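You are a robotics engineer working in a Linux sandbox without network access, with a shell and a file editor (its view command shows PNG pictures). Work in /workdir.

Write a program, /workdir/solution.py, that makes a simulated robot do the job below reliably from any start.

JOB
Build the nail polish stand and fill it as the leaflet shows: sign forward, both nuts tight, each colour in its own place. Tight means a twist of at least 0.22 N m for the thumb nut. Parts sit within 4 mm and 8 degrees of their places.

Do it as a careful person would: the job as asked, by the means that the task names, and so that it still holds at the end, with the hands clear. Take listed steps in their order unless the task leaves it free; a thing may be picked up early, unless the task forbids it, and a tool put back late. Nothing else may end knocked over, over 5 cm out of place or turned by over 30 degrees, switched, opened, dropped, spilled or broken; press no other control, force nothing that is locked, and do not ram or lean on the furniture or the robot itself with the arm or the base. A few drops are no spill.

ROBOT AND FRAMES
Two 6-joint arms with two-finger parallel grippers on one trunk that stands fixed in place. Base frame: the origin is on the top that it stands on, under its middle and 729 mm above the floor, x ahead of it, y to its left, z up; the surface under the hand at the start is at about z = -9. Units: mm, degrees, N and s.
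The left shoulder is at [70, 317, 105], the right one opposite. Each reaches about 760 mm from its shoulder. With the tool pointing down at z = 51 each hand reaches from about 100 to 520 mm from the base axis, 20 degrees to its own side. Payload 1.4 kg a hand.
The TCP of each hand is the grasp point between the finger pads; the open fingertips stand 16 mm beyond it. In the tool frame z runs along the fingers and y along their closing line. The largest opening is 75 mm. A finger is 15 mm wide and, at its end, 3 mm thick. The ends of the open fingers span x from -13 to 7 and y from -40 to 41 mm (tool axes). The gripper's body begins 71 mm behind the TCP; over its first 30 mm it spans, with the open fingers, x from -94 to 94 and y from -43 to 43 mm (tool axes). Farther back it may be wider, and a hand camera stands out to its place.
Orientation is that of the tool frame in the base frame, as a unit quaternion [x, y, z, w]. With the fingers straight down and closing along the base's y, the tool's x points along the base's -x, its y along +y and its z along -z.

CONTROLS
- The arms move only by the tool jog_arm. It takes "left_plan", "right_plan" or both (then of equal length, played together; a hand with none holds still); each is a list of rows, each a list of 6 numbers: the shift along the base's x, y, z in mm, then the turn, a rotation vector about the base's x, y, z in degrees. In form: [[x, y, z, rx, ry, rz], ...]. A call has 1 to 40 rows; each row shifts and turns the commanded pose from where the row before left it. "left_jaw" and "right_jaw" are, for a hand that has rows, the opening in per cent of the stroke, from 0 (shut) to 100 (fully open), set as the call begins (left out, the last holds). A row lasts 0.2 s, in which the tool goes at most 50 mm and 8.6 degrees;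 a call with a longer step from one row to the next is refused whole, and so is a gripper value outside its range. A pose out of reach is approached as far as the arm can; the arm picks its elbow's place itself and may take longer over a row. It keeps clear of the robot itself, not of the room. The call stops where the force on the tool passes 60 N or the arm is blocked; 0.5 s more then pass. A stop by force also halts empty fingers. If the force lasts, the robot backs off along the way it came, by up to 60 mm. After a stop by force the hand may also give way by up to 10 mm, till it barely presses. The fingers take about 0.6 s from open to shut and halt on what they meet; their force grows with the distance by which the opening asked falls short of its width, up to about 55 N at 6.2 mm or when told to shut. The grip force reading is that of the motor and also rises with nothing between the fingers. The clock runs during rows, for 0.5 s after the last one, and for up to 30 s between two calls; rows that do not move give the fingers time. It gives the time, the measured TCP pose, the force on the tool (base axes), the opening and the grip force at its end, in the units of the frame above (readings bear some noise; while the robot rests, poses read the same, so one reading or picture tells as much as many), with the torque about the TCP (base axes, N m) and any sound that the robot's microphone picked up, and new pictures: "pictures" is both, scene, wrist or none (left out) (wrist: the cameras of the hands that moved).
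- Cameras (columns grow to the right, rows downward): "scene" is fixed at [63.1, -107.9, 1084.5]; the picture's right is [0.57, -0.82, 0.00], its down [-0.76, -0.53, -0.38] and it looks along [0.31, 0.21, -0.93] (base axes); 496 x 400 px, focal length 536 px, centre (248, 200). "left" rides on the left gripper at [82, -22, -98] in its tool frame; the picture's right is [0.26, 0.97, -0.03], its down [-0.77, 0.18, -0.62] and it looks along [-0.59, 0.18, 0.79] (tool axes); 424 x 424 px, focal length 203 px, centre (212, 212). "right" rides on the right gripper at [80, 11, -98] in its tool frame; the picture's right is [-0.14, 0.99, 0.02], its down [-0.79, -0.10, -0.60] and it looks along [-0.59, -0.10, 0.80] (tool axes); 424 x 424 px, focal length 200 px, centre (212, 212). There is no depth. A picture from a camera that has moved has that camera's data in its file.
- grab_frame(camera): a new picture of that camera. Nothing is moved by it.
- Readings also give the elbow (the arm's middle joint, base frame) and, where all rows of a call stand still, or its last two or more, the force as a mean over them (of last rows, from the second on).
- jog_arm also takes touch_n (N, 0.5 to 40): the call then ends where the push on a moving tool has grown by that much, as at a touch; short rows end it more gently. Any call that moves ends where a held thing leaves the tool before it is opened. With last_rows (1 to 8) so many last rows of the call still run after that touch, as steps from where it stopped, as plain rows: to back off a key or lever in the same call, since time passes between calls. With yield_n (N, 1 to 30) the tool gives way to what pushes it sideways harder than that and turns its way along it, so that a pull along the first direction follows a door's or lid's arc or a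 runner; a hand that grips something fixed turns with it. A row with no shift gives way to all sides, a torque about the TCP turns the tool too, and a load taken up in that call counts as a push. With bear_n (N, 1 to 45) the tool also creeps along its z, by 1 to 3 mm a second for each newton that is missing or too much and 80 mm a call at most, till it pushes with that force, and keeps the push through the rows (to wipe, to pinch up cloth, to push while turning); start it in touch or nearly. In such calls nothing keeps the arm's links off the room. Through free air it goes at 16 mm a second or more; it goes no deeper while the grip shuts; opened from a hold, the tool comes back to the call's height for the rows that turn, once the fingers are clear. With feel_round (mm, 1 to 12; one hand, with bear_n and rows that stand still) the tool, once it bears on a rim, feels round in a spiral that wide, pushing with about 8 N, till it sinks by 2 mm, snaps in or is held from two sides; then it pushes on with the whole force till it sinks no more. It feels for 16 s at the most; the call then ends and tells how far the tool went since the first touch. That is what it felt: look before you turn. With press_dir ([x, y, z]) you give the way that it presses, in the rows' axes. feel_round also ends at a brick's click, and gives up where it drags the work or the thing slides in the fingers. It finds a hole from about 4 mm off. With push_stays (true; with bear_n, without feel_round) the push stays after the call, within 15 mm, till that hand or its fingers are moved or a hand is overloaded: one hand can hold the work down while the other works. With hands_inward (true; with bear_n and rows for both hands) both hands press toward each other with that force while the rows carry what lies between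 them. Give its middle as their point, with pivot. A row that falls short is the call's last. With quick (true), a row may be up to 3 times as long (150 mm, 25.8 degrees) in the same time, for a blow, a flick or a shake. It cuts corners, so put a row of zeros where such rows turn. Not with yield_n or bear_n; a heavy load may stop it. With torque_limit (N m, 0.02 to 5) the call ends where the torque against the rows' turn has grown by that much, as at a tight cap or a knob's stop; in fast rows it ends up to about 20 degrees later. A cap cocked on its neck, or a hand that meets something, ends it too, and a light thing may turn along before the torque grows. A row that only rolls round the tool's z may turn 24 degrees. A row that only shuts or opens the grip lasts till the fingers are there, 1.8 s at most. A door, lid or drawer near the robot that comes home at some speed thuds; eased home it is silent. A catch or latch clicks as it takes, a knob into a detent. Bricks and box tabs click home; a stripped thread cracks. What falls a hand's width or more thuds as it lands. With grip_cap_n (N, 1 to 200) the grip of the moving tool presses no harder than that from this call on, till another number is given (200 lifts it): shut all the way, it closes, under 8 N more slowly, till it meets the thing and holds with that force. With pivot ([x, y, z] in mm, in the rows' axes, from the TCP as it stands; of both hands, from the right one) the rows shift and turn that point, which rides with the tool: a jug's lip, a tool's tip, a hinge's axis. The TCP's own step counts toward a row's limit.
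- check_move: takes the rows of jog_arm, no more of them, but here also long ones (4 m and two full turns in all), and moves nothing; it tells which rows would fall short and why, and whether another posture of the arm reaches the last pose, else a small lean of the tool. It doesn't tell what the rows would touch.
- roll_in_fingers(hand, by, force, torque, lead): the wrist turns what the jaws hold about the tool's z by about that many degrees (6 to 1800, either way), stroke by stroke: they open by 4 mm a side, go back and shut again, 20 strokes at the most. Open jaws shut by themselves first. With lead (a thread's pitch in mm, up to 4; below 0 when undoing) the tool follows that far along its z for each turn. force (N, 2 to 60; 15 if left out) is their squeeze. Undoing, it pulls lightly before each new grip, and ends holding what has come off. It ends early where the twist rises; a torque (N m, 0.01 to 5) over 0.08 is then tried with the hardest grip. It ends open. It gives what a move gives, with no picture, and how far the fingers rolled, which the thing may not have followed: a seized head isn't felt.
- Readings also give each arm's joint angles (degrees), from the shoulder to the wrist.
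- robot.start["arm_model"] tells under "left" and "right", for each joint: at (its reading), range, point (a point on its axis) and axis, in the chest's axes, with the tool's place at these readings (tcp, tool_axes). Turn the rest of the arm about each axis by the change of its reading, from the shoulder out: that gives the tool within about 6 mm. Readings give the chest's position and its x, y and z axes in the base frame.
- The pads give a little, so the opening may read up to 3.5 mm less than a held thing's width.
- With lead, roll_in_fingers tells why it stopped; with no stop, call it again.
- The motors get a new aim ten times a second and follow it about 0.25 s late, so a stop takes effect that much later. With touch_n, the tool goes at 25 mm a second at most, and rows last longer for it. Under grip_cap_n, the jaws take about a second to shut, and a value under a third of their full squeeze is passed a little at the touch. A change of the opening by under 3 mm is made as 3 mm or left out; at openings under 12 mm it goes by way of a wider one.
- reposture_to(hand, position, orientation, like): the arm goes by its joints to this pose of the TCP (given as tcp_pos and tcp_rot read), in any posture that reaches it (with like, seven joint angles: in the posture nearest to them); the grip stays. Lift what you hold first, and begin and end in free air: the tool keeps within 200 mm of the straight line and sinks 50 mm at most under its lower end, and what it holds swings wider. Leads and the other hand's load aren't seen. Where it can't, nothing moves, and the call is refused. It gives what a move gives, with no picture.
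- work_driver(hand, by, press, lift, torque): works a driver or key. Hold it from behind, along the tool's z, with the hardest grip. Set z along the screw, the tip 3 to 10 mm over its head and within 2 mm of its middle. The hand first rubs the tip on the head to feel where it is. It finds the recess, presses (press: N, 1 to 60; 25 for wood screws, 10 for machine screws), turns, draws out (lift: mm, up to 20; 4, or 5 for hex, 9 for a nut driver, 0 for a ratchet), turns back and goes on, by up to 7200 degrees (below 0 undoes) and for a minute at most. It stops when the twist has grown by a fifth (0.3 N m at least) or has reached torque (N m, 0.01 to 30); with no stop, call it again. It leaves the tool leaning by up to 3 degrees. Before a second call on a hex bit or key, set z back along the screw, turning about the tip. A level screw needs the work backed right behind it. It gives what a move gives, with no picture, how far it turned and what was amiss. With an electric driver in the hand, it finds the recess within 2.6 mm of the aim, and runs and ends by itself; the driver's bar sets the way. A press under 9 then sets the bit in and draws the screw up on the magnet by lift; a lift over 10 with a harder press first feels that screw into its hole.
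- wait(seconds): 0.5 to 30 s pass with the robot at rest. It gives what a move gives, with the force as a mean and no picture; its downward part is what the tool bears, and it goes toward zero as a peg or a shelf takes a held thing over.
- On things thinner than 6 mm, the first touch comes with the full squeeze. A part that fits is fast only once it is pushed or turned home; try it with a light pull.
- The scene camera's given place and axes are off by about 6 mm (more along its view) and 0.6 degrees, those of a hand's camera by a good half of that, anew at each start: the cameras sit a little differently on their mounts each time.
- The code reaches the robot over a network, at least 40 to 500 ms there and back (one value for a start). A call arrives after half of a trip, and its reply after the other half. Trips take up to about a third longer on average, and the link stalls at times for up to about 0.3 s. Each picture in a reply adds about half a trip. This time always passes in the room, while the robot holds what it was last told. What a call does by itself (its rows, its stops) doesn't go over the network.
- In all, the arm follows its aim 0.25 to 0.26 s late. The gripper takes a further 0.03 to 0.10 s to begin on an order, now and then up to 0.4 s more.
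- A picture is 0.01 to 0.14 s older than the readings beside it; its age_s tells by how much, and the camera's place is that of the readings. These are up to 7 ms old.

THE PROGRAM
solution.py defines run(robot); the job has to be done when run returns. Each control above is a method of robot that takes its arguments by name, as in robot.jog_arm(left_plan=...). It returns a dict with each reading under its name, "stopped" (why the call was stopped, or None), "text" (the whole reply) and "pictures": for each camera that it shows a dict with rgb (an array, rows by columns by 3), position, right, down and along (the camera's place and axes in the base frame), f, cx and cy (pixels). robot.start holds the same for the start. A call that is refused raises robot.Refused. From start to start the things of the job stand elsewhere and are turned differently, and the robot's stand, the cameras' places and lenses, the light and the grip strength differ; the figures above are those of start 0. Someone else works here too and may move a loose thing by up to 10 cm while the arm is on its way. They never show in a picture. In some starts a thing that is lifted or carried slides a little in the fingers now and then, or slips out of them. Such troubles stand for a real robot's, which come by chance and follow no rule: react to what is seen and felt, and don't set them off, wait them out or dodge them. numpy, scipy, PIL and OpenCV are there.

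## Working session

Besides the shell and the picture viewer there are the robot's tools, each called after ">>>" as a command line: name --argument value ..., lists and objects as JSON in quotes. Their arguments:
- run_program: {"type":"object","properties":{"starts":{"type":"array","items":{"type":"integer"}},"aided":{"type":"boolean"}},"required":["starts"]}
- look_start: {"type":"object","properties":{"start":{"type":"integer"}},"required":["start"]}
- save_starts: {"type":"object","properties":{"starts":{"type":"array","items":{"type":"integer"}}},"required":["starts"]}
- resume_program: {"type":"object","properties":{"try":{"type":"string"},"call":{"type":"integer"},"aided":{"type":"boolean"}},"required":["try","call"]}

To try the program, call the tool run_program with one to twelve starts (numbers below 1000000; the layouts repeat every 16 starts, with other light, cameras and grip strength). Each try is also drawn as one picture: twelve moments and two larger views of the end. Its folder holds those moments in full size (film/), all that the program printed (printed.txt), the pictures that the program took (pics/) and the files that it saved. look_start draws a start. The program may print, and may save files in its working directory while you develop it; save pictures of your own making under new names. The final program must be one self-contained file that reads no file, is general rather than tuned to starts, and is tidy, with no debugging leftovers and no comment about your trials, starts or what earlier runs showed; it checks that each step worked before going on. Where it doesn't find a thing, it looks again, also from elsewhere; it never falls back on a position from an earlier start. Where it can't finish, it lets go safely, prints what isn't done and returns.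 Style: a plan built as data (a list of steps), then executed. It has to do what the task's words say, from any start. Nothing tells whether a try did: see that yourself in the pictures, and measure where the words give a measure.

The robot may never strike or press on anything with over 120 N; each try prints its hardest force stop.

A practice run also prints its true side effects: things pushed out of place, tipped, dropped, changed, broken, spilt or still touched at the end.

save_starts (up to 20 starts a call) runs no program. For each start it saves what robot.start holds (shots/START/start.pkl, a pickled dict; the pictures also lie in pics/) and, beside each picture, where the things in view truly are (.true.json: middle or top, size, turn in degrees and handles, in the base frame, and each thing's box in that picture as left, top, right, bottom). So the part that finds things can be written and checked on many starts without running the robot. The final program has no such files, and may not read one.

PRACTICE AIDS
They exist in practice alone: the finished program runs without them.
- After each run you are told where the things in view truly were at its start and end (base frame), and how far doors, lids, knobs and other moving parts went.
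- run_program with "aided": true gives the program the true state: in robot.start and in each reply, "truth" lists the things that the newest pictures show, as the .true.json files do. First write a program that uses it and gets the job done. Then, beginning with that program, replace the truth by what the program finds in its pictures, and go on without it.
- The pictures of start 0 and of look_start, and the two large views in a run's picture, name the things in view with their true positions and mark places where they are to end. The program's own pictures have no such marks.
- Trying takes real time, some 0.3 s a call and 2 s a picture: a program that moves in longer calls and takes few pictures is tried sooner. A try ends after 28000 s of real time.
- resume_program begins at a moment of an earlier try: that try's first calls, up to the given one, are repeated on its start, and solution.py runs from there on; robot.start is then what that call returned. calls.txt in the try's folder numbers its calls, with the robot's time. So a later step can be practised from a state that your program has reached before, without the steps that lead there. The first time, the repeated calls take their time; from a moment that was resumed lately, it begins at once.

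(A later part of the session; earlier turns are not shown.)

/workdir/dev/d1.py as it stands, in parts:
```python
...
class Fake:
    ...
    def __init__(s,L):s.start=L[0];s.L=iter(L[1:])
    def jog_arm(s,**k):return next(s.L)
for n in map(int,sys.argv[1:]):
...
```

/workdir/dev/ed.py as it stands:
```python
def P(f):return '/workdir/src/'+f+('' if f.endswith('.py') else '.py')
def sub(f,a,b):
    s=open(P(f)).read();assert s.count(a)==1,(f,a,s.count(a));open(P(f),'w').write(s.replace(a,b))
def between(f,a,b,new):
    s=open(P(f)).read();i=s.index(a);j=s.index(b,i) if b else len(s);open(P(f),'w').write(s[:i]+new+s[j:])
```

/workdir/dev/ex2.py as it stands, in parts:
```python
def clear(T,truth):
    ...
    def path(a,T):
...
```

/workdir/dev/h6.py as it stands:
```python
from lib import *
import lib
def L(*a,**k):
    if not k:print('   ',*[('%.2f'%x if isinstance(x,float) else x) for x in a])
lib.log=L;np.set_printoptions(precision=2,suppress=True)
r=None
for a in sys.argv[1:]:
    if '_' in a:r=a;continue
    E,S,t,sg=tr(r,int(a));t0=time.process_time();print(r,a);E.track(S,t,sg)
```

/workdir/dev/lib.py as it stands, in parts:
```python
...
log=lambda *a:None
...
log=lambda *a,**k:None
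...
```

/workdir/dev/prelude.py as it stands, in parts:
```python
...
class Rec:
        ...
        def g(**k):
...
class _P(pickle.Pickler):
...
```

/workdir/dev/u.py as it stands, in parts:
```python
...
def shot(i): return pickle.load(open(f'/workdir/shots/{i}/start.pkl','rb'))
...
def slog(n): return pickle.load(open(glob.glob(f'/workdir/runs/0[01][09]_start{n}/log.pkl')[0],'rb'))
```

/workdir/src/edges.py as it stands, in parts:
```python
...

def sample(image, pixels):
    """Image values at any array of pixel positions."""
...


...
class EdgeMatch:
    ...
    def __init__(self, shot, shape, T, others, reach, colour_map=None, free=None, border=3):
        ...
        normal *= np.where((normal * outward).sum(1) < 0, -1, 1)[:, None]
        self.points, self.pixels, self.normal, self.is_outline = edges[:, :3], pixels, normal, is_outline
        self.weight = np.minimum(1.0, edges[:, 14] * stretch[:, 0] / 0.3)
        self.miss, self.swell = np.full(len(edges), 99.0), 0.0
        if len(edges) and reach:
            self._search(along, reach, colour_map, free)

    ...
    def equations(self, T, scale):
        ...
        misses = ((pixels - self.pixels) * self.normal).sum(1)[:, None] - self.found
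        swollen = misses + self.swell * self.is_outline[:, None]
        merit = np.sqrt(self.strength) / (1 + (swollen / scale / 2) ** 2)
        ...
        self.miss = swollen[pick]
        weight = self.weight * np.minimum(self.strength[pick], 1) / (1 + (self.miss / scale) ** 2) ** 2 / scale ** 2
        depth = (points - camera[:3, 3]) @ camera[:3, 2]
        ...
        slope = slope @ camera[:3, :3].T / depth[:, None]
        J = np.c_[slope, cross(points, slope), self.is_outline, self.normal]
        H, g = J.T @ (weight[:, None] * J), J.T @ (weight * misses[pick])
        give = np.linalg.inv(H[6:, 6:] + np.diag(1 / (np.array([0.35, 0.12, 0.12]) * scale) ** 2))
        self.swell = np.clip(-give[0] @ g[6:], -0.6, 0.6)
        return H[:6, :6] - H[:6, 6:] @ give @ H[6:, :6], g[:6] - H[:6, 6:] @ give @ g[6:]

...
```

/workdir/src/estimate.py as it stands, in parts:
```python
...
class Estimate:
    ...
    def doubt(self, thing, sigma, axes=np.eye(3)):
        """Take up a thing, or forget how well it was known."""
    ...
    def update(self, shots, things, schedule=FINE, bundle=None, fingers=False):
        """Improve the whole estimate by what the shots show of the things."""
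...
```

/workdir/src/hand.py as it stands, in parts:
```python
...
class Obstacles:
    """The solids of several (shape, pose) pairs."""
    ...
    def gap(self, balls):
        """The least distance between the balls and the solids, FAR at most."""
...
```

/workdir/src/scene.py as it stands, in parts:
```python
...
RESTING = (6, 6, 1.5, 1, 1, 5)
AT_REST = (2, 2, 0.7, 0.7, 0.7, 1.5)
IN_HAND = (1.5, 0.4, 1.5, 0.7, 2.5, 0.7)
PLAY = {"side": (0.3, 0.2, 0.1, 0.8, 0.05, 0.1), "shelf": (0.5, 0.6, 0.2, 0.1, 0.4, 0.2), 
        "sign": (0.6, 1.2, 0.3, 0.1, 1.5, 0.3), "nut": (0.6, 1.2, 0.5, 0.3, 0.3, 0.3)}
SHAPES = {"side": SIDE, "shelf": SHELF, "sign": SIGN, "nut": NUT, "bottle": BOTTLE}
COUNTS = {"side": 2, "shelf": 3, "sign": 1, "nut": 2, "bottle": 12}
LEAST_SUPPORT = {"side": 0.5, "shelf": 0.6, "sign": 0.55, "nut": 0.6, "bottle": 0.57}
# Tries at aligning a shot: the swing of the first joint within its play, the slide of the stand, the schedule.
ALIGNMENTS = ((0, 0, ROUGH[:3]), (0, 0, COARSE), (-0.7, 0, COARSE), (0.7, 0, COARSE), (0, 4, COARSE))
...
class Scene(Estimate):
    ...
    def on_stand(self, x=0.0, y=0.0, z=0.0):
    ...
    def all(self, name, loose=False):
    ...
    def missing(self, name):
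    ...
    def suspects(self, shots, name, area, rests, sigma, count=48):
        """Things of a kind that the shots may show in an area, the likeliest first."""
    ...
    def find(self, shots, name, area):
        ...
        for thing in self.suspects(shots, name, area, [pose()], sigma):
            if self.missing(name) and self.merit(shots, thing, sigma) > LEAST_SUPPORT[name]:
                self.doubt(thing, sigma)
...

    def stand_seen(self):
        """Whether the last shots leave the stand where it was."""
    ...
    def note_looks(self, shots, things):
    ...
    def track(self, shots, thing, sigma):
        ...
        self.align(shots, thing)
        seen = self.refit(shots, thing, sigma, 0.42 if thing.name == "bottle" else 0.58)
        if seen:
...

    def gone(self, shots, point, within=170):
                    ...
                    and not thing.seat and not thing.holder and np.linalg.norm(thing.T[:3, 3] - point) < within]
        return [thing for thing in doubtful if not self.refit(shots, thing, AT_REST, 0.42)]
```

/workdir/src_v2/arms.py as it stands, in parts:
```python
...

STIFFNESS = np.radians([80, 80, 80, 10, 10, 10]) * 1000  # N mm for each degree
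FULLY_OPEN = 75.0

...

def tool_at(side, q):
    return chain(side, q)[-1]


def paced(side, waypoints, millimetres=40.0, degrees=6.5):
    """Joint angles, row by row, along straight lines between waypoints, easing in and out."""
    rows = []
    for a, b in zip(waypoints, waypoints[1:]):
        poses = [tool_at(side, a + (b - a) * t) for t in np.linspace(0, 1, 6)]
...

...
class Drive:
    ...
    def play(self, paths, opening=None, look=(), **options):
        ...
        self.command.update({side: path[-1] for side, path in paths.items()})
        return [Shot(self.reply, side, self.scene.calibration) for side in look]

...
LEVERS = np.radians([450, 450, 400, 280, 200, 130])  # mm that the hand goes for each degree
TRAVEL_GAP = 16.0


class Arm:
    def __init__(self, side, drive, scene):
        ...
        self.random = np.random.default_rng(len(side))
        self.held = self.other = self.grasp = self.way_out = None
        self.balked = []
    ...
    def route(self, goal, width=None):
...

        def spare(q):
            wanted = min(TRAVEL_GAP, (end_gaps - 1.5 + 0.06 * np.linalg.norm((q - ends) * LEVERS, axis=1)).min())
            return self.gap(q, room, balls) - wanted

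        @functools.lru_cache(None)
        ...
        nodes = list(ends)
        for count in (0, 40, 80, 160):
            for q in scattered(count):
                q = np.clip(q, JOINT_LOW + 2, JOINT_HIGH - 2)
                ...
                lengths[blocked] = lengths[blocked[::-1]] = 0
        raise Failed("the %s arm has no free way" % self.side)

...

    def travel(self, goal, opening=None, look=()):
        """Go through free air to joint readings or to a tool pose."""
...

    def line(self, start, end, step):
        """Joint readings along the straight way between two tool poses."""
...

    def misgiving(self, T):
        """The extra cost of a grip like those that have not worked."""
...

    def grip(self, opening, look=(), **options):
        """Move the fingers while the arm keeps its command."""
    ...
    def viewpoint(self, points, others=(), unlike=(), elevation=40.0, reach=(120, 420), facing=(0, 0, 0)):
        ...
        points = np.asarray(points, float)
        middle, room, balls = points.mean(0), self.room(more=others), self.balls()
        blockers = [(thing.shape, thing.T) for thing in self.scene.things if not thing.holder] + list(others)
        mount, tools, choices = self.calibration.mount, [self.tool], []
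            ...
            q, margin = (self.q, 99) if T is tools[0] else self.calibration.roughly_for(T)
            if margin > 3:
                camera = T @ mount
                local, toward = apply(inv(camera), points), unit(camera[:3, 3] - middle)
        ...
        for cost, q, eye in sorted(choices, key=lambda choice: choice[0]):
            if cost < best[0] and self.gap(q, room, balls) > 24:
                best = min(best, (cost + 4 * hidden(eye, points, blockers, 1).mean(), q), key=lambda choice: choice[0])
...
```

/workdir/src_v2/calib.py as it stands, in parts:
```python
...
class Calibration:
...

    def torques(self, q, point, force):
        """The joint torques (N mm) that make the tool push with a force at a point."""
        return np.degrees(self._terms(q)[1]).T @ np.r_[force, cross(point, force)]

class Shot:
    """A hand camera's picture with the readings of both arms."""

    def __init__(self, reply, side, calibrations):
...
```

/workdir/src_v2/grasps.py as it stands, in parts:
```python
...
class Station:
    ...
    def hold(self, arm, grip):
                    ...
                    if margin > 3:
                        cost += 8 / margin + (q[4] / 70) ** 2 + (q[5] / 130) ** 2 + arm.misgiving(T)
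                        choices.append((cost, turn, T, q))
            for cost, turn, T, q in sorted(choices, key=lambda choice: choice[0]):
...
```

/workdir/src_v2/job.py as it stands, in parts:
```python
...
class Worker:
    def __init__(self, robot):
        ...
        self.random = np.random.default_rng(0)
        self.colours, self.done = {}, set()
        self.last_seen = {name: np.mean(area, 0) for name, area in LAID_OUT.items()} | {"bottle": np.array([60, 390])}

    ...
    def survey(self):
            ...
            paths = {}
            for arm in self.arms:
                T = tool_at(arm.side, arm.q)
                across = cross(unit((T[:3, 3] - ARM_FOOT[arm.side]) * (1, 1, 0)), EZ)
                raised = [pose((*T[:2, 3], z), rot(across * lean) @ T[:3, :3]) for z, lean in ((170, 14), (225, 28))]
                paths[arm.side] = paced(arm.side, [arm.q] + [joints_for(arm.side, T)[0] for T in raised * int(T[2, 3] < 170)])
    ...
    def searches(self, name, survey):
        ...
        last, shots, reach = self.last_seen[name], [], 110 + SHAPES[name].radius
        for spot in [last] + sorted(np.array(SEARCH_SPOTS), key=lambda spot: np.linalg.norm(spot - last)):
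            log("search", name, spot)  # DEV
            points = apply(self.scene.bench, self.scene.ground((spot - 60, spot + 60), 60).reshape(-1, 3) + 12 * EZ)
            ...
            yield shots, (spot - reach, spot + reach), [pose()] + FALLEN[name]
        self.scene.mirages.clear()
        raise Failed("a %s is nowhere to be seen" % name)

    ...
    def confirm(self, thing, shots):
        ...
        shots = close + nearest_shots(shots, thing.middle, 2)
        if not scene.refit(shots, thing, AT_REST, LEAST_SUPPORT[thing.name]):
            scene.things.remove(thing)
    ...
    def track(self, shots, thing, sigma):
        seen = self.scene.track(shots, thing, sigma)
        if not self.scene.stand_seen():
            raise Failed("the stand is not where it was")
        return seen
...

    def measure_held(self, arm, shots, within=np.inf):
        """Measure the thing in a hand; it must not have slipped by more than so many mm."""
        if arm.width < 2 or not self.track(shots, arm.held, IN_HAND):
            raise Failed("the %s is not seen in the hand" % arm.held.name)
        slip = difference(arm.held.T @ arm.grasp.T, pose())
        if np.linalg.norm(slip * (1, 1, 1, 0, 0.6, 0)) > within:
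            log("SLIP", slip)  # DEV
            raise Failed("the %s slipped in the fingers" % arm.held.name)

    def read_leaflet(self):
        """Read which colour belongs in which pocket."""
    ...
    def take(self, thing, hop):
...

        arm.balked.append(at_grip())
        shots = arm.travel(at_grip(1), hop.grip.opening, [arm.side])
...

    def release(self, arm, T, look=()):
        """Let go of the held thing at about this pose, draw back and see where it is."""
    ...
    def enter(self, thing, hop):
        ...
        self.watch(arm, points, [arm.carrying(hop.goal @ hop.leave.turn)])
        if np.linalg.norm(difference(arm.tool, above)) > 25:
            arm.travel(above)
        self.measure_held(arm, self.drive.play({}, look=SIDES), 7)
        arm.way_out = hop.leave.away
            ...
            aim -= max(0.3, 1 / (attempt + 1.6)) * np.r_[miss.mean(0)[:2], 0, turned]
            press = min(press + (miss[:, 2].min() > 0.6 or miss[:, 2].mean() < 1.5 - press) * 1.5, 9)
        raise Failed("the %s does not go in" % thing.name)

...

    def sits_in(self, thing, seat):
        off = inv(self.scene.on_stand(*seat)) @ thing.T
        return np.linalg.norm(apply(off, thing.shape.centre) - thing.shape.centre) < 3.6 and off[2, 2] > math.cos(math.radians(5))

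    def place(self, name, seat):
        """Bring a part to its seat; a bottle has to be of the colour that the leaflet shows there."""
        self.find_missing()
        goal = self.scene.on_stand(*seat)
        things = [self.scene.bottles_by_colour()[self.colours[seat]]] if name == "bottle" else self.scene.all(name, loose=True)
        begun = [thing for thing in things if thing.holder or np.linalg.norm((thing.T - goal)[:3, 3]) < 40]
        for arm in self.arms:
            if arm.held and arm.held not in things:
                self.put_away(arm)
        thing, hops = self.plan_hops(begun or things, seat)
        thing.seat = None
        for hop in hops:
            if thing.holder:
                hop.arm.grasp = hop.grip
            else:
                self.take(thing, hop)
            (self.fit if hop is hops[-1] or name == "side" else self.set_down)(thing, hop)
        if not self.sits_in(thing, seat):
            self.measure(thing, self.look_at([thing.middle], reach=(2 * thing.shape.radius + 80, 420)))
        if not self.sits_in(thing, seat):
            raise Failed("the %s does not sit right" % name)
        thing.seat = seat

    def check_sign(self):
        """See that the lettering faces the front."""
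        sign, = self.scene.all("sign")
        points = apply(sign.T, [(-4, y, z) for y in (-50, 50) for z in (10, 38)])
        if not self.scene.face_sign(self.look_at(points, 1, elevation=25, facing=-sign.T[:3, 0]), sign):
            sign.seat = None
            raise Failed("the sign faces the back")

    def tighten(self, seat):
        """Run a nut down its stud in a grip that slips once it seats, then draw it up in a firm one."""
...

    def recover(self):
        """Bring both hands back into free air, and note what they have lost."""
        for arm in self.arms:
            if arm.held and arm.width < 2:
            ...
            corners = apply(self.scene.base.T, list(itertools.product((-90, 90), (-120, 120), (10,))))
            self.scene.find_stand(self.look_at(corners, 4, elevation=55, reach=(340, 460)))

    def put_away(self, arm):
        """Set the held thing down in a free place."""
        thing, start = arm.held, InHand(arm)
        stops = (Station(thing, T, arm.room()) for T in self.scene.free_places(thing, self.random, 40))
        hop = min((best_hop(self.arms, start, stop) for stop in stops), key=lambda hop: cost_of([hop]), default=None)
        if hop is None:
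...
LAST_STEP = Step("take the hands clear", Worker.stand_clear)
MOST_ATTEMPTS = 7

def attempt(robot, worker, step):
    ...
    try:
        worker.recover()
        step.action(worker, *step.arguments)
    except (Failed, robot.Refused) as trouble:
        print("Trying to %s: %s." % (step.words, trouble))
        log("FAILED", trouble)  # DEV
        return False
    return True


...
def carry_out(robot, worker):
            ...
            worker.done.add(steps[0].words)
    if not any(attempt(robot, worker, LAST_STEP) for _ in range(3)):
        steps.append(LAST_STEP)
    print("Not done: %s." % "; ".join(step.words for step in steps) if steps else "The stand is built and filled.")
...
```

View /workdir/v/a.png

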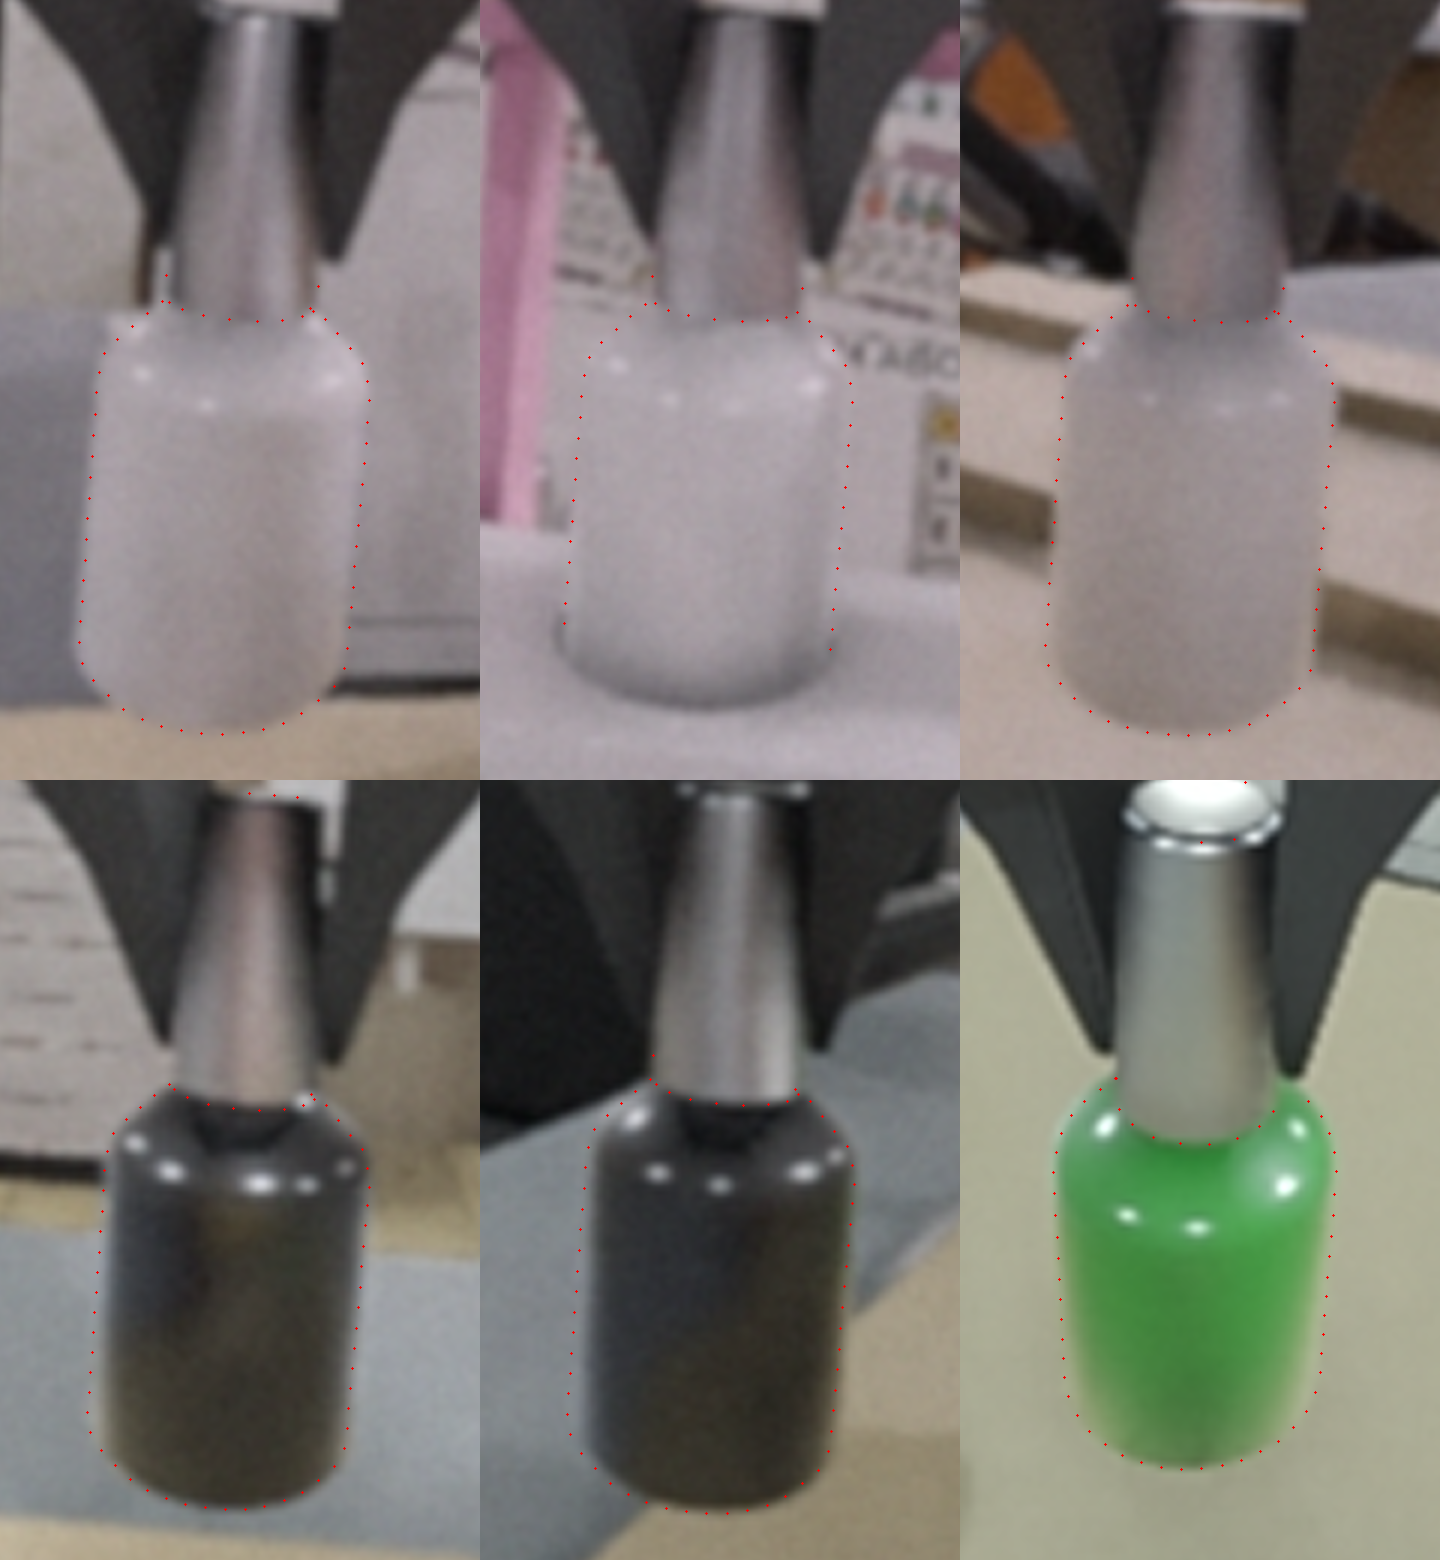

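```bash
cd /workdir/dev; sed -n 5,18p ../src/shape.py; sed -n 82,122p ../src/shape.py; grep -n -i -B1 -A8 "def bottle" ../src/parts.py
```

```text
class Shape:
    """A rigid thing: solids for collisions and hiding, and edges to be found in pictures.

    An edge sample holds its point, its tangent, the normals and widths of the two faces
    that meet there, and the length of edge that it stands for.
    """

    def __init__(self, colour):
        self.colour = colour
        self.solids = np.zeros((0, 7))
        self.edges = np.zeros((0, 15))
        self.flanks = np.zeros((0, 5))
        self.body = np.zeros((0, 3))

    def lathe(self, profile):
        """A bulging round body from (radius, z) pairs."""
        angles = np.radians(np.arange(0, 360, 7.5))
        self.body = np.vstack([np.c_[radius * np.cos(angles), radius * np.sin(angles), 0 * angles + z] for radius, z in profile])

    def post(self, x, y, radius, z0, z1):
        return self.solid((x - radius, y - radius, z0), (x + radius, y + radius, z1), True)

    def balls(self):
        """Balls (x, y, z, radius) that stand for the shape."""
        return np.vstack([self.edges[::2, :4] * (1, 1, 1, 0), self.flanks[::2, :4] * (1, 1, 1, 0.5), self.body[::4] @ np.eye(3, 4)])

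    def _body_outline(self, eye, step=2.0):
        rays = eye - self.body
        toward = unit(rays.mean(0))
        across = unit(cross(toward, (0.01, 0, 1)))
        flat = rays @ np.c_[across, cross(toward, across)] / (rays @ toward)[:, None] * (rays @ toward).mean()
        loop = cv2.convexHull(flat.astype(np.float32), returnPoints=False)[:, 0]
        loop = np.r_[loop, loop[0]]
        gone = np.r_[0, np.cumsum(np.linalg.norm(np.diff(flat[loop], axis=0), axis=1))]
        points = np.array([np.interp(np.arange(0, gone[-1] - step / 2, step), gone, axis) for axis in self.body[loop].T]).T
        out = cross(np.roll(points, -1, 0) - np.roll(points, 1, 0), toward)
        out /= np.linalg.norm(out, axis=1, keepdims=True)
        return np.c_[points, cross(toward, out), out + toward / 2, out - toward / 2, np.tile((50, 50, step), (len(out), 1))]

    def edges_from(self, eye):
        """All edge samples for an eye given in the shape's frame."""
        rows = [self.edges]
        if len(self.body) and np.linalg.norm(eye - self.centre) > 1.2 * self.radius:
            rows.append(self._body_outline(eye))
        toward = (eye - self.flanks[:, :3]) * (1, 1, 0)
        distance = np.maximum(np.linalg.norm(toward, axis=1, keepdims=True), 1e-6)
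        toward, radius = toward / distance, self.flanks[:, 3:4]
        near = np.minimum(radius / distance, 1)
        for way in (-1, 1):
            out = near * toward + way * np.sqrt(1 - near ** 2) * cross(EZ, toward)
            ones = np.ones_like(radius)
            rows.append(np.hstack([self.flanks[:, :3] + radius * out, ones * EZ, out + toward / 2, out - toward / 2,
                                   ones * (50, 50), self.flanks[:, 4:]])[near[:, 0] < 0.7])
        return np.vstack(rows)

70-
71:def bottle_shape():
72-    shape = Shape(None).post(0, 0, 13.3, 2, 31.5).post(0, 0, 10, 31.5, 35).post(0, 0, 7.2, 35, 50).post(0, 0, 6.5, 50, 69)
73-    shape.lathe(((12, 0), (13.8, 2.2), (13.8, 30), (13.3, 32.5), (8.8, 37.3)))
74-    shape.flank(0, 0, (7.7, 40), (6.8, 67))
75-    shape.ring((0, 0, 38.9), 7.6, -EZ, 30)
76-    shape.ring((0, 0, 69), 6.4, EZ, 30)
77-    return shape
78-
79-
```

```bash
cd /workdir/dev; cat > p2.py <<'E'
from ed import *
sub('shape','''    def edges_from(self, eye):''','''    def glossy(self, points):
        """Which edge points lie on the flanks of the round body, where it mirrors what is behind it."""
        return np.hypot(points[:, 0], points[:, 1]) > 0.98 * max(self.body[:, 0], default=np.inf)

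    def edges_from(self, eye):''')
sub('shape','max(self.body[:, 0], default=np.inf)','(self.body[:, 0].max() if len(self.body) else np.inf)')
sub('edges','''        self.miss, self.swell = np.full(len(edges), 99.0), 0.0
''','''        self.fading = is_outline + 1.5 * shape.glossy(self.points) * shot.f / distance[keep, 0]
        self.miss = np.full(len(edges), 99.0)
''')
between('edges','        swollen = misses','        weight = self.weight','''        swollen = misses + SWELLS[:, None, None] * self.fading[:, None]
        merit = np.sqrt(self.strength) / (1 + (swollen / scale / 2) ** 2)
        swell = (merit.max(2) @ self.weight * (1 - 0.05 * SWELLS ** 2)).argmax()
        pick = np.arange(len(points)), merit[swell].argmax(1)
        self.miss = swollen[swell][pick]
''')
sub('edges','self.is_outline, self.normal]','self.fading, self.normal]')
sub('edges','        self.swell = np.clip(-give[0] @ g[6:], -0.6, 0.6)\n','')
sub('edges','self.points, self.pixels, self.normal, self.is_outline = edges[:, :3], pixels, normal, is_outline','self.points, self.pixels, self.normal = edges[:, :3], pixels, normal')
sub('edges','def sample(image','SWELLS = np.array([-0.5, -0.25, 0, 0.25])\n\n\ndef sample(image')
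E
grep -n "is_outline" ../src/*.py | grep -v edges.py; python p2.py;  python h6.py 029_128 481 492 497 029_136 151 450 460 465 490 029_140 650; python ov.py 1 029_136 151
```

```text
029_128 481
    track bottle [ 0.5  -0.69 -0.64  0.51  0.84 -0.55] 0.81 61.07
029_128 492
    ALIGN left [0.6  0.59 0.57 0.56 0.53] 237.89
    track bottle [-0.29 -1.01  0.39  0.84 -0.1  -0.68] 0.78 62.10
029_128 497
    ALIGN left [0.58 0.57 0.54 0.53 0.51] 268.82
    track bottle [ -5.36 -11.41  -0.39  -0.72   0.35  -0.69] 0.43 96.59
029_136 151
    LOST sign [0. 0. 0. 0. 0. 0.] 0.58 86.73
029_136 450
    track bottle [-0.33  0.58 -0.1  -0.36 -0.49  0.48] 0.59 101.10
029_136 460
    track bottle [ 0.2   0.55 -0.19 -0.42  0.35  0.59] 0.59 100.99
029_136 465
    track bottle [-0.21  0.63 -0.01 -0.43 -0.61  0.54] 0.60 100.34
029_136 490
    track bottle [ 0.04 -0.07  3.19  0.01 -1.19  0.02] 0.57 60.75
029_140 650
    track bottle [ 0.74 -0.24 -0.73  0.36  0.73 -0.19] 0.70 86.59
```

View /workdir/v/a.png

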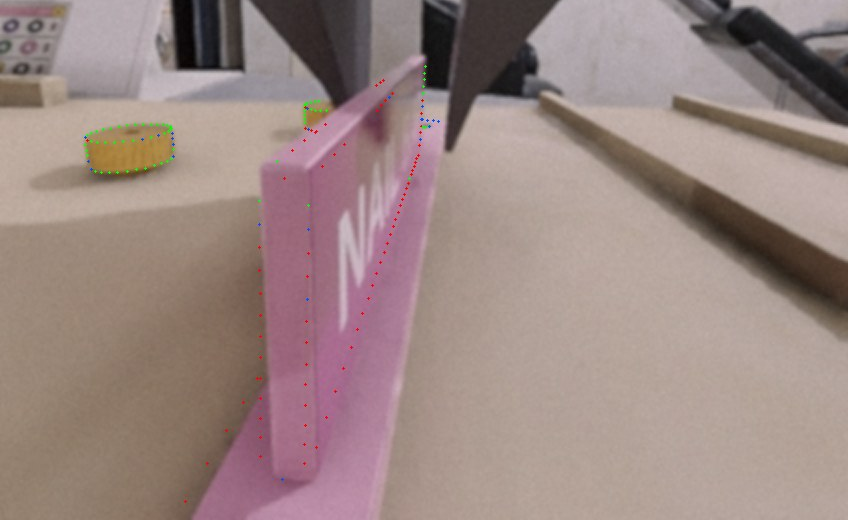

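```bash
cd /workdir/dev; cat > p3.py <<'E'
from ed import *
sub('scene','0.42 if thing.name == "bottle" else 0.58)','SUPPORT_TO_KEEP[thing.name])')
sub('scene','''LEAST_SUPPORT = {"side": 0.5, "shelf": 0.6, "sign": 0.55, "nut": 0.6, "bottle": 0.57}
''','''# The share of a part's edges that has to be seen for it to count as found, and as still being there.
SUPPORT_TO_FIND = {"side": 0.5, "shelf": 0.6, "sign": 0.55, "nut": 0.62, "bottle": 0.6}
SUPPORT_TO_KEEP = {"side": 0.55, "shelf": 0.6, "sign": 0.48, "nut": 0.55, "bottle": 0.45}
''')
sub('scene','> LEAST_SUPPORT[name]','> SUPPORT_TO_FIND[name]')
sub('job','LEAST_SUPPORT[thing.name]','SUPPORT_TO_FIND[thing.name]')
sub('scene','self.refit(shots, thing, AT_REST, 0.42)','self.refit(shots, thing, AT_REST, 0.44)')
sub('scene','(0.5, 0.6, 0.2, 0.1, 0.4, 0.2), \n','(0.5, 0.6, 0.2, 0.1, 0.4, 0.2),\n')
between('calib','\n    def torques(','\n\nclass Shot','')
sub('arms','STIFFNESS = np.radians([80, 80, 80, 10, 10, 10]) * 1000  # N mm for each degree\n','')
sub('arms','''def tool_at(side''','''class NoWay(Failed):
    """An arm cannot go where it should."""


def tool_at(side''')
between('arms','        rows = []\n        for k in range(1, max(map','        return [Shot(self.reply','''        stops = [np.array([path[min(k, len(path) - 1)] for path in paths.values()])
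                 for k in range(max(map(len, paths.values())) + bool(look))]

        def steps(start, end):
            return np.array([difference(tool_at(side, b), tool_at(side, a)) for side, a, b in zip(paths, start, end)])

        aims = stops[:1]
        for start, end in zip(stops, stops[1:]):
            pieces = int((np.linalg.norm(steps(start, end).reshape(-1, 2, 3), axis=2) / (45, 8.05)).max()) + 1
            aims += list(np.linspace(start, end, pieces + 1)[1:])
        for side, width in (opening or {}).items():
            options[side + "_jaw"] = float(np.clip(100 * width / FULLY_OPEN, 0, 100))
        while len(aims) > 1:
            some, aims = aims[:41], aims[40:]
            rows = np.array([steps(start, end) for start, end in zip(some, some[1:])]).round(4)
            plans = {side + "_plan": rows[:, n].tolist() for n, side in enumerate(paths)}
            if np.ptp(some, axis=0).max() > 5 and "fall short" in (verdict := self.robot.check_move(**plans)["text"]):
                raise NoWay(verdict)
            if look and len(aims) < 2:
                options["pictures"] = "wrist"
            self._note(self.robot.jog_arm(**plans, **options))
            halted = [side for side in paths if self.reply["stopped"] or side + " hand out of reach" in self.reply["text"]]
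            self.command.update({side: self.q[side] if side in halted else q for side, q in zip(paths, some[-1])})
            if halted:
                raise Stopped(self.reply["stopped"] or "the %s hand is out of reach" % halted[0])
''')
sub('arms','''        def spare(q):
            wanted = min(TRAVEL_GAP, (end_gaps - 1.5 + 0.06 * np.linalg.norm((q - ends) * LEVERS, axis=1)).min())
''','''        def spare(q):
            away = np.linalg.norm((q - ends) * LEVERS, axis=1)
            wanted = min(care * TRAVEL_GAP, (end_gaps - 1.5 + 0.06 * care ** 2 * away).min())
''')
sub('arms','''        for count in (0, 40, 80, 160):
''','''        for count, care in ((0, 1), (40, 1), (80, 0.85), (160, 0.65)):
            is_free.cache_clear()
''')
sub('arms','raise Failed("the %s arm has no free way"','raise NoWay("the %s arm has no free way"')
between('arms','    def travel(self','    def line(self','''    def go(self, goal, opening=None, look=()):
        """Go through free air to joint readings while the other arm stays where it is."""
        waypoints = self.route(goal, max(self.width, opening or 0))
        log("travel", self.side, goal, len(waypoints))  # DEV
        return self.follow(paced(self.side, waypoints, 28 if self.held else 36), opening, look)

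    def travel(self, goal, opening=None, look=()):
        """Go through free air to joint readings or to a tool pose; the other arm makes way if it has to."""
        goal = self.calibration.readings_for(goal) if np.ndim(goal) == 2 else goal
        if self.gap(goal, Obstacles(self.other.solids()), self.balls(max(self.width, opening or 0))) < ARMS_GAP - 4:
            self.other.go_home()
        for make_way in (self.other.go_home, self.go_home):
            with contextlib.suppress(NoWay):
                return self.go(goal, opening, look)
            log("NOWAY", self.side)  # DEV
            make_way()
        return self.go(goal, opening, look)

    def return_to(self, T):
        """Come back to a tool pose after making way."""
        if np.linalg.norm(difference(self.tool, T)) > 25:
            self.travel(T)

    def go_home(self):
        if np.abs(self.q - HOME[self.side]).max() > 3:
            try:
                self.go(HOME[self.side])
            except NoWay:
                self.other.go(HOME[self.other.side])
                self.go(HOME[self.side])

''')
sub('arms','TRAVEL_GAP = 16.0\n','TRAVEL_GAP, ARMS_GAP = 16.0, 36.0\n')
sub('arms','''        self.held = self.other = self.grasp = self.way_out = None''','''        self.held = self.other = self.grasp = self.way_out = self.taken = None''')
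between('arms','    def misgiving(self','    def grip(self','''    @contextlib.contextmanager
    def trying(self, T):
        """Note a tool pose as one that has not worked, if what is done at it fails."""
        self.balked.append(T)
        yield
        self.balked.pop()

    def misgiving(self, T):
        """The extra cost of a tool pose like those that have not worked."""
        return sum(3 * math.exp(-np.sum((difference(T, other) / 28) ** 2)) for other in self.balked)

''')
sub('arms','''        middle, room, balls = points.mean(0), self.room(more=others), self.balls()
''','''        middle, balls = points.mean(0), self.balls()
        rooms = [(self.room(), 24)] + [(Obstacles(others), ARMS_GAP) for _ in others[:1]]
''')
sub('arms','if cost < best[0] and self.gap(q, room, balls) > 24:','if cost < best[0] and all(self.gap(q, room, balls) > gap for room, gap in rooms):')
sub('arms','''            if margin > 3:
                camera = T @ mount''','''            if margin > 3 and q[2] > -42:
                camera = T @ mount''')
sub('grasps','''                        cost += 8 / margin + (q[4] / 70) ** 2 + (q[5] / 130) ** 2 + arm.misgiving(T)
''','''                        awkward = (min(q[2] + 30, 0) / 10) ** 2 + (q[4] / 70) ** 2 + (q[5] / 130) ** 2
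                        cost += 8 / margin + awkward + arm.misgiving(T)
''')
# --- job
sub('job','''        self.colours, self.done = {}, set()
''','''        self.colours, self.done, self.troubled = {}, set(), False
        self.unseen = collections.Counter()
''')
sub('job','''        for spot in [last] + sorted(np.array(SEARCH_SPOTS), key=lambda spot: np.linalg.norm(spot - last)):
''','''        spots = [last] + sorted(np.array(SEARCH_SPOTS), key=lambda spot: np.linalg.norm(spot - last))
        for spot in spots[:3] + spots[:7] + spots:
            if spot is last:
                self.scene.mirages.clear()
''')
sub('job','''        self.scene.mirages.clear()
        raise Failed("a %s is nowhere''','''        raise Failed("a %s is nowhere''')
between('job','    def measure_held(self','        slip = difference','''    def measure_held(self, arm, shots, within=np.inf):
        """Measure the thing in a hand; it must not have slipped by more than so many mm.

        A thing that stays hard to see, but that the fingers still feel, is taken to be as it was.
        """
        if arm.width < 2 or not self.track(shots, arm.held, IN_HAND):
            self.unseen[arm.held] += 1
            if self.unseen[arm.held] < 3 or arm.width < max(2, arm.grasp.width - 4):
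                raise Failed("the %s is not seen in the hand" % arm.held.name)
''')
between('job','        arm.balked.append(at_grip())','    def release(self','''        with arm.trying(at_grip()):
            shots = arm.travel(at_grip(1), hop.grip.opening, [arm.side])
            self.measure(thing, shots)
            if thing.name == "bottle":
                named = scene.bottles_by_colour()
                scene.note_looks(shots, [thing])
                if named != scene.bottles_by_colour():
                    raise Failed("the bottle shows another colour from close by")
            arm.settle(at_grip(0.9), hop.take.away, 2.5)
            arm.grasp, arm.way_out = hop.grip, hop.take.away
            self.measure(thing, arm.move(shifted(at_grip(), 3 * unit(hop.take.away)), 6, look=[arm.side]))
            arm.settle(at_grip(), hop.take.away)
            arm.grip(0, grip_cap_n=BOTTLE_GRIP if thing.name == "bottle" else FULL_GRIP)
            log("gripped", arm.width, self.drive.reply[arm.side + "_finger_force"], difference(arm.tool, at_grip()))  # DEV
            if abs(arm.width - hop.grip.width + 0.6) > 3:
                raise Failed("the fingers missed the " + thing.name)
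        arm.taken = thing.T @ hop.take.turn, arm.tool, hop.take.away
        along_pads = difference(inv(arm.tool) @ at_grip(), pose()) * (1, 0, 1, 0, 1, 0)
        thing.T, thing.holder, arm.held = nudged(pose(), along_pads) @ inv(hop.grip.T), arm.side, thing
        scene.doubt(thing, IN_HAND)
        arm.lift(LIFT, 4)
        arm.way_out = None
        with contextlib.suppress(Failed):
            return self.measure_held(arm, arm.look(), 6)
        lifted = arm.tool
        self.watch(arm, apply(lifted, [thing.middle, (0, 0, 16)]), [lifted, arm.taken[1]])
        arm.return_to(lifted)
        try:
            self.measure_held(arm, self.drive.play({}, look=SIDES), 6)
        except Failed:
            if arm.width > 2:
                self.set_back(arm)
            raise

    def set_back(self, arm):
        """Set the held thing down where it was taken."""
        (origin, taken_at, away), edges = arm.taken, arm.held.shape.balls()[:, :3]
        arm.return_to(shifted(taken_at, EZ * LIFT))
        arm.way_out = away
        lowest = apply(arm.tool @ arm.held.T, edges)[:, 2].min() - apply(origin, edges)[:, 2].min()
        arm.move(pose((*taken_at[:2, 3], arm.tool[2, 3] - lowest - 2), taken_at[:3, :3]), 3, touching=True)
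        arm.move(arm.carrying(origin, -2), 3, touching=True)
        self.release(arm, origin)

''')
sub('job','''        if np.linalg.norm(difference(arm.tool, above)) > 25:
            arm.travel(above)
''','''        arm.return_to(above)
''')
sub('job','''            press = min(press + (miss[:, 2].min() > 0.6 or miss[:, 2].mean() < 1.5 - press) * 1.5, 9)
''','''            aim[:2] += self.random.normal(0, 0.6 * (attempt > 2), 2)
            if miss[:, 2].min() > 0.6 and press < 7 or miss[:, 2].mean() < -1.2 and press < 8:
                press += 1.5
''')
between('job','    def sits_in(self','    def check_sign','''    def sits_in(self, thing, seat):
        off = inv(self.scene.on_stand(*seat)) @ thing.T
        straight = off[2, 2] if len(SYMMETRY[thing.name]) > 1 else min(off[0, 0], off[2, 2])
        return np.linalg.norm(apply(off, thing.shape.centre) - thing.shape.centre) < 3.6 and straight > math.cos(math.radians(5))

    def seen_in(self, thing, seat):
        """Whether a thing sits in a seat; in doubt it is looked at once more."""
        if not self.sits_in(thing, seat):
            self.measure(thing, self.look_at([thing.middle], reach=(2 * thing.shape.radius + 80, 420)))
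        return self.sits_in(thing, seat)

    def place(self, name, seat):
        """Bring a part to its seat; a bottle has to be of the colour that the leaflet shows there."""
        self.find_missing()
        goal = self.scene.on_stand(*seat)
        things = [self.scene.bottles_by_colour()[self.colours[seat]]] if name == "bottle" else self.scene.all(name, loose=True)
        begun = [thing for thing in things if thing.holder or np.linalg.norm((thing.T - goal)[:3, 3]) < 40]
        for arm in self.arms:
            if arm.held and arm.held not in things:
                self.put_away(arm)
        thing = next((thing for thing in begun if not thing.holder and self.seen_in(thing, seat)), None)
        if thing is None:
            thing, hops = self.plan_hops(begun or things, seat)
            thing.seat = None
            for hop in hops:
                if thing.holder:
                    hop.arm.grasp = hop.grip
                else:
                    self.take(thing, hop)
                with hop.arm.trying(hop.goal @ hop.leave.turn @ hop.grip.T):
                    (self.fit if hop is hops[-1] or name == "side" else self.set_down)(thing, hop)
            if not self.seen_in(thing, seat):
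                raise Failed("the %s does not sit right" % name)
        thing.seat = seat

''')
between('job','    def recover(self','        for arm in self.arms:\n            if arm.held and arm.width < 2','''    def recover(self):
        """Bring both hands back into free air, and note what they have lost."""
''')
sub('job','''        if not self.scene.stand_seen():
            corners''','''        if self.scene.base and not self.scene.stand_seen():
            corners''')
sub('job','''elevation=55, reach=(340, 460)))
''','''elevation=55, reach=(340, 460)))
        for arm in self.arms:
            if self.scene.base and not arm.held:
                with contextlib.suppress(NoWay):
                    arm.go_home()
        self.troubled = False
''')
sub('job','''        for arm in self.arms:
            if arm.held:
                self.put_away(arm)
        for arm in sorted''','''        for arm in self.arms:
            if arm.held:
                self.set_back(arm)
        for arm in sorted''')
sub('job','''        worker.recover()
        step.action(worker, *step.arguments)
    except (Failed, robot.Refused) as trouble:
        print("Trying to %s: %s." % (step.words, trouble))
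        log("FAILED", trouble)  # DEV
        return False
    return True
''','''        if worker.troubled:
            worker.recover()
        step.action(worker, *step.arguments)
    except (Failed, robot.Refused, np.linalg.LinAlgError) as trouble:
        print("Trying to %s: %s." % (step.words, trouble))
        log("FAILED", trouble)  # DEV
        worker.troubled = True
        return False
    for arm in worker.arms:
        arm.balked.clear()
    return True
''')
sub('job','MOST_ATTEMPTS = 7','MOST_ATTEMPTS = 10')
sub('job','for _ in range(3)):\n        steps.append','for _ in range(5)):\n        steps.append')
E
python p3.py; sed -i 's/    def jog_arm(s,\*\*k):return next(s.L)/    def jog_arm(s,**k):return next(s.L)\n    def check_move(s,**k):return dict(text="every row is in reach")/' d1.py; cat d3.py; cat d2.py | head -20
```

```text
from lib import *
def fm(h):
    G=h.grip.T;return '%s%.0f'%(h.arm.side[0].upper(),h.cost)
for n in map(int,sys.argv[1:]):
    w,=ck('000_0',n);E=w.scene;o=str(n);t0=time.process_time()
    for st in PLAN:
        if st.action is Worker.place:
            name,seat=st.arguments;c=E.all(name,True)
            if name=='bottle':c=c[:1]
            if not c:continue
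            try:t,h=w.plan_hops(c,seat);o+=' '+name[:2]*(name!='bottle')+'>'.join(map(fm,h))
            except Failed:t=c[0];o+=' '+name[:2]+':NONE'
            t.T=E.on_stand(*seat);t.seat=seat
        if st.action is Worker.tighten:
            e,a,g,y=best_stroke(w.arms,E.on_stand(*seat[:2],153.5),w.arms[0].room([t]));o+='(%.1f%s%d,%d)'%(e,a.side[0],round(np.degrees(np.arccos(-g.T[2,2]))),y)
    print(o,'t%.0f'%(time.process_time()-t0),flush=True)
from lib import *
def best_shots(S,p,n=8):
    c=[(np.linalg.norm(v.camera[:3,3]-p),i) for i,v in enumerate(S) if v.inside(v.project(p)) and sample(clear_of_hand(v),v.project([p]))[0]]
    return [S[i] for _,i in sorted(c)[:n]]
def choose(E,S,name,shape,cands,sigma,count,sched=FINE):
    out=[]
    for k in range(count):
        res=[]
        for sc,T in cands:
            t=Thing(name,shape,T)
            if any(np.linalg.norm((inv(o.T)@T)[:2,3]/(shape.half[:2]+5))<1 for o in out):continue
            s=E.try_fit(best_shots(S,apply(T,shape.centre)),t,sched,sigma)
            if any(np.linalg.norm((inv(o.T)@t.T)[:2,3]/(shape.half[:2]+5))<1 for o in out):continue
            res.append((s[0]/(s[1]+20),sc,t))
        if not res:break
        r=max(res,key=lambda a:a[0]);t=r[2];t.sc=(round(r[0],2),round(float(r[1]),2),[i for i,c in enumerate(cands) if c[0]==r[1]][0]);E.doubt(t,sigma);out.append(t)
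    return out
for n in map(int,sys.argv[1:]):
    E,S,B,q,tr=pickle.load(open(f'/tmp/c{n}.pkl','rb'));b=E.things[0];E.fixtures=[];t0=time.process_time()
    sg=np.r_[Calibration.SIGMA,SLACK_SIGMA];P0=np.diag(np.tile(sg,2)**2)
```

```bash
cd /workdir/dev; cat > d1.py <<'E'
from lib import *
os.makedirs('/workdir/runs/000_start0/ck',exist_ok=True);os.chdir('/workdir/runs/000_start0')
import lib
class Fake:
    Refused=Exception
    def __init__(s,L):s.start=L[0];s.L=iter(L[1:])
    def jog_arm(s,**k):return next(s.L)
    def check_move(s,**k):return dict(text="every row is in reach")
for n in map(int,sys.argv[1:]):
    w=Worker(Rec(Fake(slog(n))));t0=time.process_time();S=[];w.find_missing=S.extend;L=[]
    lib.log=lambda *a,**k:L.append(a) if a[0]=='found' else None
    w.survey();del w.find_missing;t1=time.process_time()-t0;E=w.scene
    lo={k:round(float(min([a[-1] for a in L if a[1]==k],default=0)),2) for k in SHAPES}
    fa={k:[round(float(E.merit(S,t,RESTING)),2) for t in E.suspects(S,k,LAID_OUT[k],[pose()],RESTING)[:2]] for k in ('nut','bottle')}
    print(n,{k:E.missing(k) for k in SHAPES if E.missing(k)},list(lo.values()),list(fa.values()),'t %.1f'%t1,flush=True)
    with open(f'ck/{n}.pkl','wb') as f:lib._P(f).dump((0,(w,)))
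E
(python d1.py 96 97 98 99 100 101 102 103 > /tmp/a.txt 2>&1 &  python d1.py 104 105 106 107 108 109 110 111 > /tmp/b.txt 2>&1; wait); cat /tmp/a.txt /tmp/b.txt
```

```text
96 {} [0.91, 0.98, 0.93, 0.86, 0.78] [[0.0], [0.51, 0.49]] t 20.7
97 {} [0.84, 0.96, 0.95, 0.86, 0.75] [[], [0.47]] t 20.0
98 {} [0.76, 0.98, 0.97, 0.79, 0.66] [[0.41, 0.0], []] t 17.8
99 {} [0.82, 0.97, 0.88, 0.84, 0.75] [[], [0.41]] t 19.7
100 {} [0.79, 0.95, 0.93, 0.83, 0.66] [[0.0], [0.47, 0.4]] t 19.7
101 {} [0.87, 0.97, 0.95, 0.86, 0.76] [[], [0.44, 0.47]] t 18.4
102 {} [0.82, 0.98, 0.96, 0.83, 0.72] [[], [0.41, 0.41]] t 18.9
103 {} [0.79, 0.97, 0.94, 0.85, 0.74] [[], [0.43]] t 19.4
104 {} [0.88, 0.92, 0.95, 0.86, 0.78] [[], [0.42]] t 18.4
105 {'bottle': 1} [0.88, 0.98, 0.94, 0.85, 0.85] [[0.44, 0.0], [0.51, 0.52]] t 19.9
106 {'bottle': 2} [0.86, 0.97, 0.97, 0.88, 0.81] [[], [0.45, 0.47]] t 17.3
107 {} [0.84, 0.94, 0.95, 0.85, 0.64] [[], []] t 18.5
108 {} [0.87, 0.96, 0.93, 0.85, 0.8] [[0.46, 0.44], [0.58, 0.55]] t 18.9
109 {'bottle': 1} [0.89, 0.97, 0.94, 0.87, 0.75] [[0.35], [0.47, 0.48]] t 19.1
110 {} [0.8, 0.98, 0.87, 0.84, 0.7] [[0.0], []] t 18.5
111 {} [0.87, 0.97, 0.94, 0.86, 0.78] [[0.37], [0.43]] t 18.8
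```

```bash
cd /workdir/dev; (timeout 560 python d3.py 96 97 98 99 100 101 102 103 > /tmp/a.txt 2>&1 &  timeout 560 python d3.py 104 105 106 107 108 109 110 111 > /tmp/b.txt 2>&1; wait); cat /tmp/a.txt /tmp/b.txt
```

```text
96 siL7>L5 siL5 shL4 shL4 shL5 siR11 nuL3(6.1l25,-300) nuL3(6.7l25,-337) L2 L2 L3 L3 L2 L2 L2 L2 L2 L2 L2 bo:NONE t13
97 siR4>L3 siR7 shR3 shR4 shR4 siR3>R4 nuL4(10.7l35,-337) nuR4(8.8r35,-270) L3 L2 L2 L2 L2 L2 L3 L2 L2 L2 L2 L2 t7
98 siR5>L3 siR4 shR3 shR4 shR4 siR3>R5 nuL4(6.8l25,-315) nuL5(7.4l25,-352) L3 L3 L2 L2 L2 L2 L2 L2 L2 L2 L2 L2 t7
99 siL7 siR5 shR4 shR4 shR5 siR5 nuL4(10.6l35,-337) nuL4(7.3r35,-270) L3 L3 L2 L2 L2 L2 L2 L2 L2 R2 L3 L2 t9
100 siR4>L3 siR5 shR3 shR4 shR4 siR4 nuL4(11.5l35,-345) nuR4(11.2r35,-277) L2 L2 L4 L2 L2 L2 L2 L2 L2 L2 L2 L2 t6
101 siR3>L3 siR4 shR3 shR4 shR4 siR3>R3 nuL4(7.7l35,-345) nuR5(11.1r35,-270) L2 L2 L2 L2 L2 L2 L5 L2 L2 L2 L2 L2 t6
102 siL8 siL7 shR3 shR4 shR6 siR3>L4 nuL4(9.4l35,-330) nuR4(7.3l25,-352) L3 L4 L3 L3 L2 L2 L3 L2 L2 L2 L2 L2 t8
103 siR4>L3 siR5 shR4 shR4 shR5 siR3>R4 nuL4(7.8l35,-337) nuR4(7.3l25,0) L2 L2 L2 L3 L2 L2 L2 L2 L2 L2 L2 L2 t8
104 siR4>L3 siL7 shR3 shR5 shR4 siR3>L5 nuL3(8.0l35,-337) nuL4(7.4l25,-352) L3 L3 L2 L2 L2 L2 L2 L2 L2 L2 L2 L2 t9
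105 siL7>L3 siL7 shL4 shR4 shL6 siR3>L7 nuL4(6.7l25,-307) nuL4(7.2l25,-345) L2 L2 L3 L5 L2 L2 L2 L2 L2 L2 L2 t8
106 siR5>L3 siR4 shR3 shR4 shR7 siR5 nuL3(10.3l35,-337) nuR4(11.2r35,-270) L7 L2 L2 R3 L2 L2 L2 L2 L2 L2 t10
107 siR3>L3 siR6 shR3 shR4 shR5 siR3>R4 nuL4(5.7l25,-330) nuR5(5.6r35,-270) L2 L2 L2 L2 L2 L2 L2 L2 L1 L2 L2 L2 t6
108 siR4>L3 siR4 shR3 shR4 shR9 siR3>R5 nuL4(9.0l35,-337) nuR4(4.7l30,-352) L2 L2 L2 L2 L2 L2 L2 L2 L2 L2 L2 L2 t9
109 siL7>L5 siL7 shL4 shL5 shR9 siR5>L7 nuL4(3.8l30,-300) nuL5(4.7l25,-337) L2 L3 L3 L3 L2 L2 L2 L2 L2 L2 L3 t11
110 siL7>L5 siL7 shL4 shL4 shR6>L4 siR5>L7 nuL4(3.8l30,-300) nuL4(5.5l25,-345) L3 L3 L2 L3 L2 L2 L2 L2 L4 L2 L2 L2 t11
111 siR3>L3 siR4 shR3 shR4 shR9 siR4 nuL4(7.3l25,-330) nuR4(11.3r35,-270) L2 L2 L2 L2 L2 L2 L2 L2 L1 L2 L2 L2 t9
```

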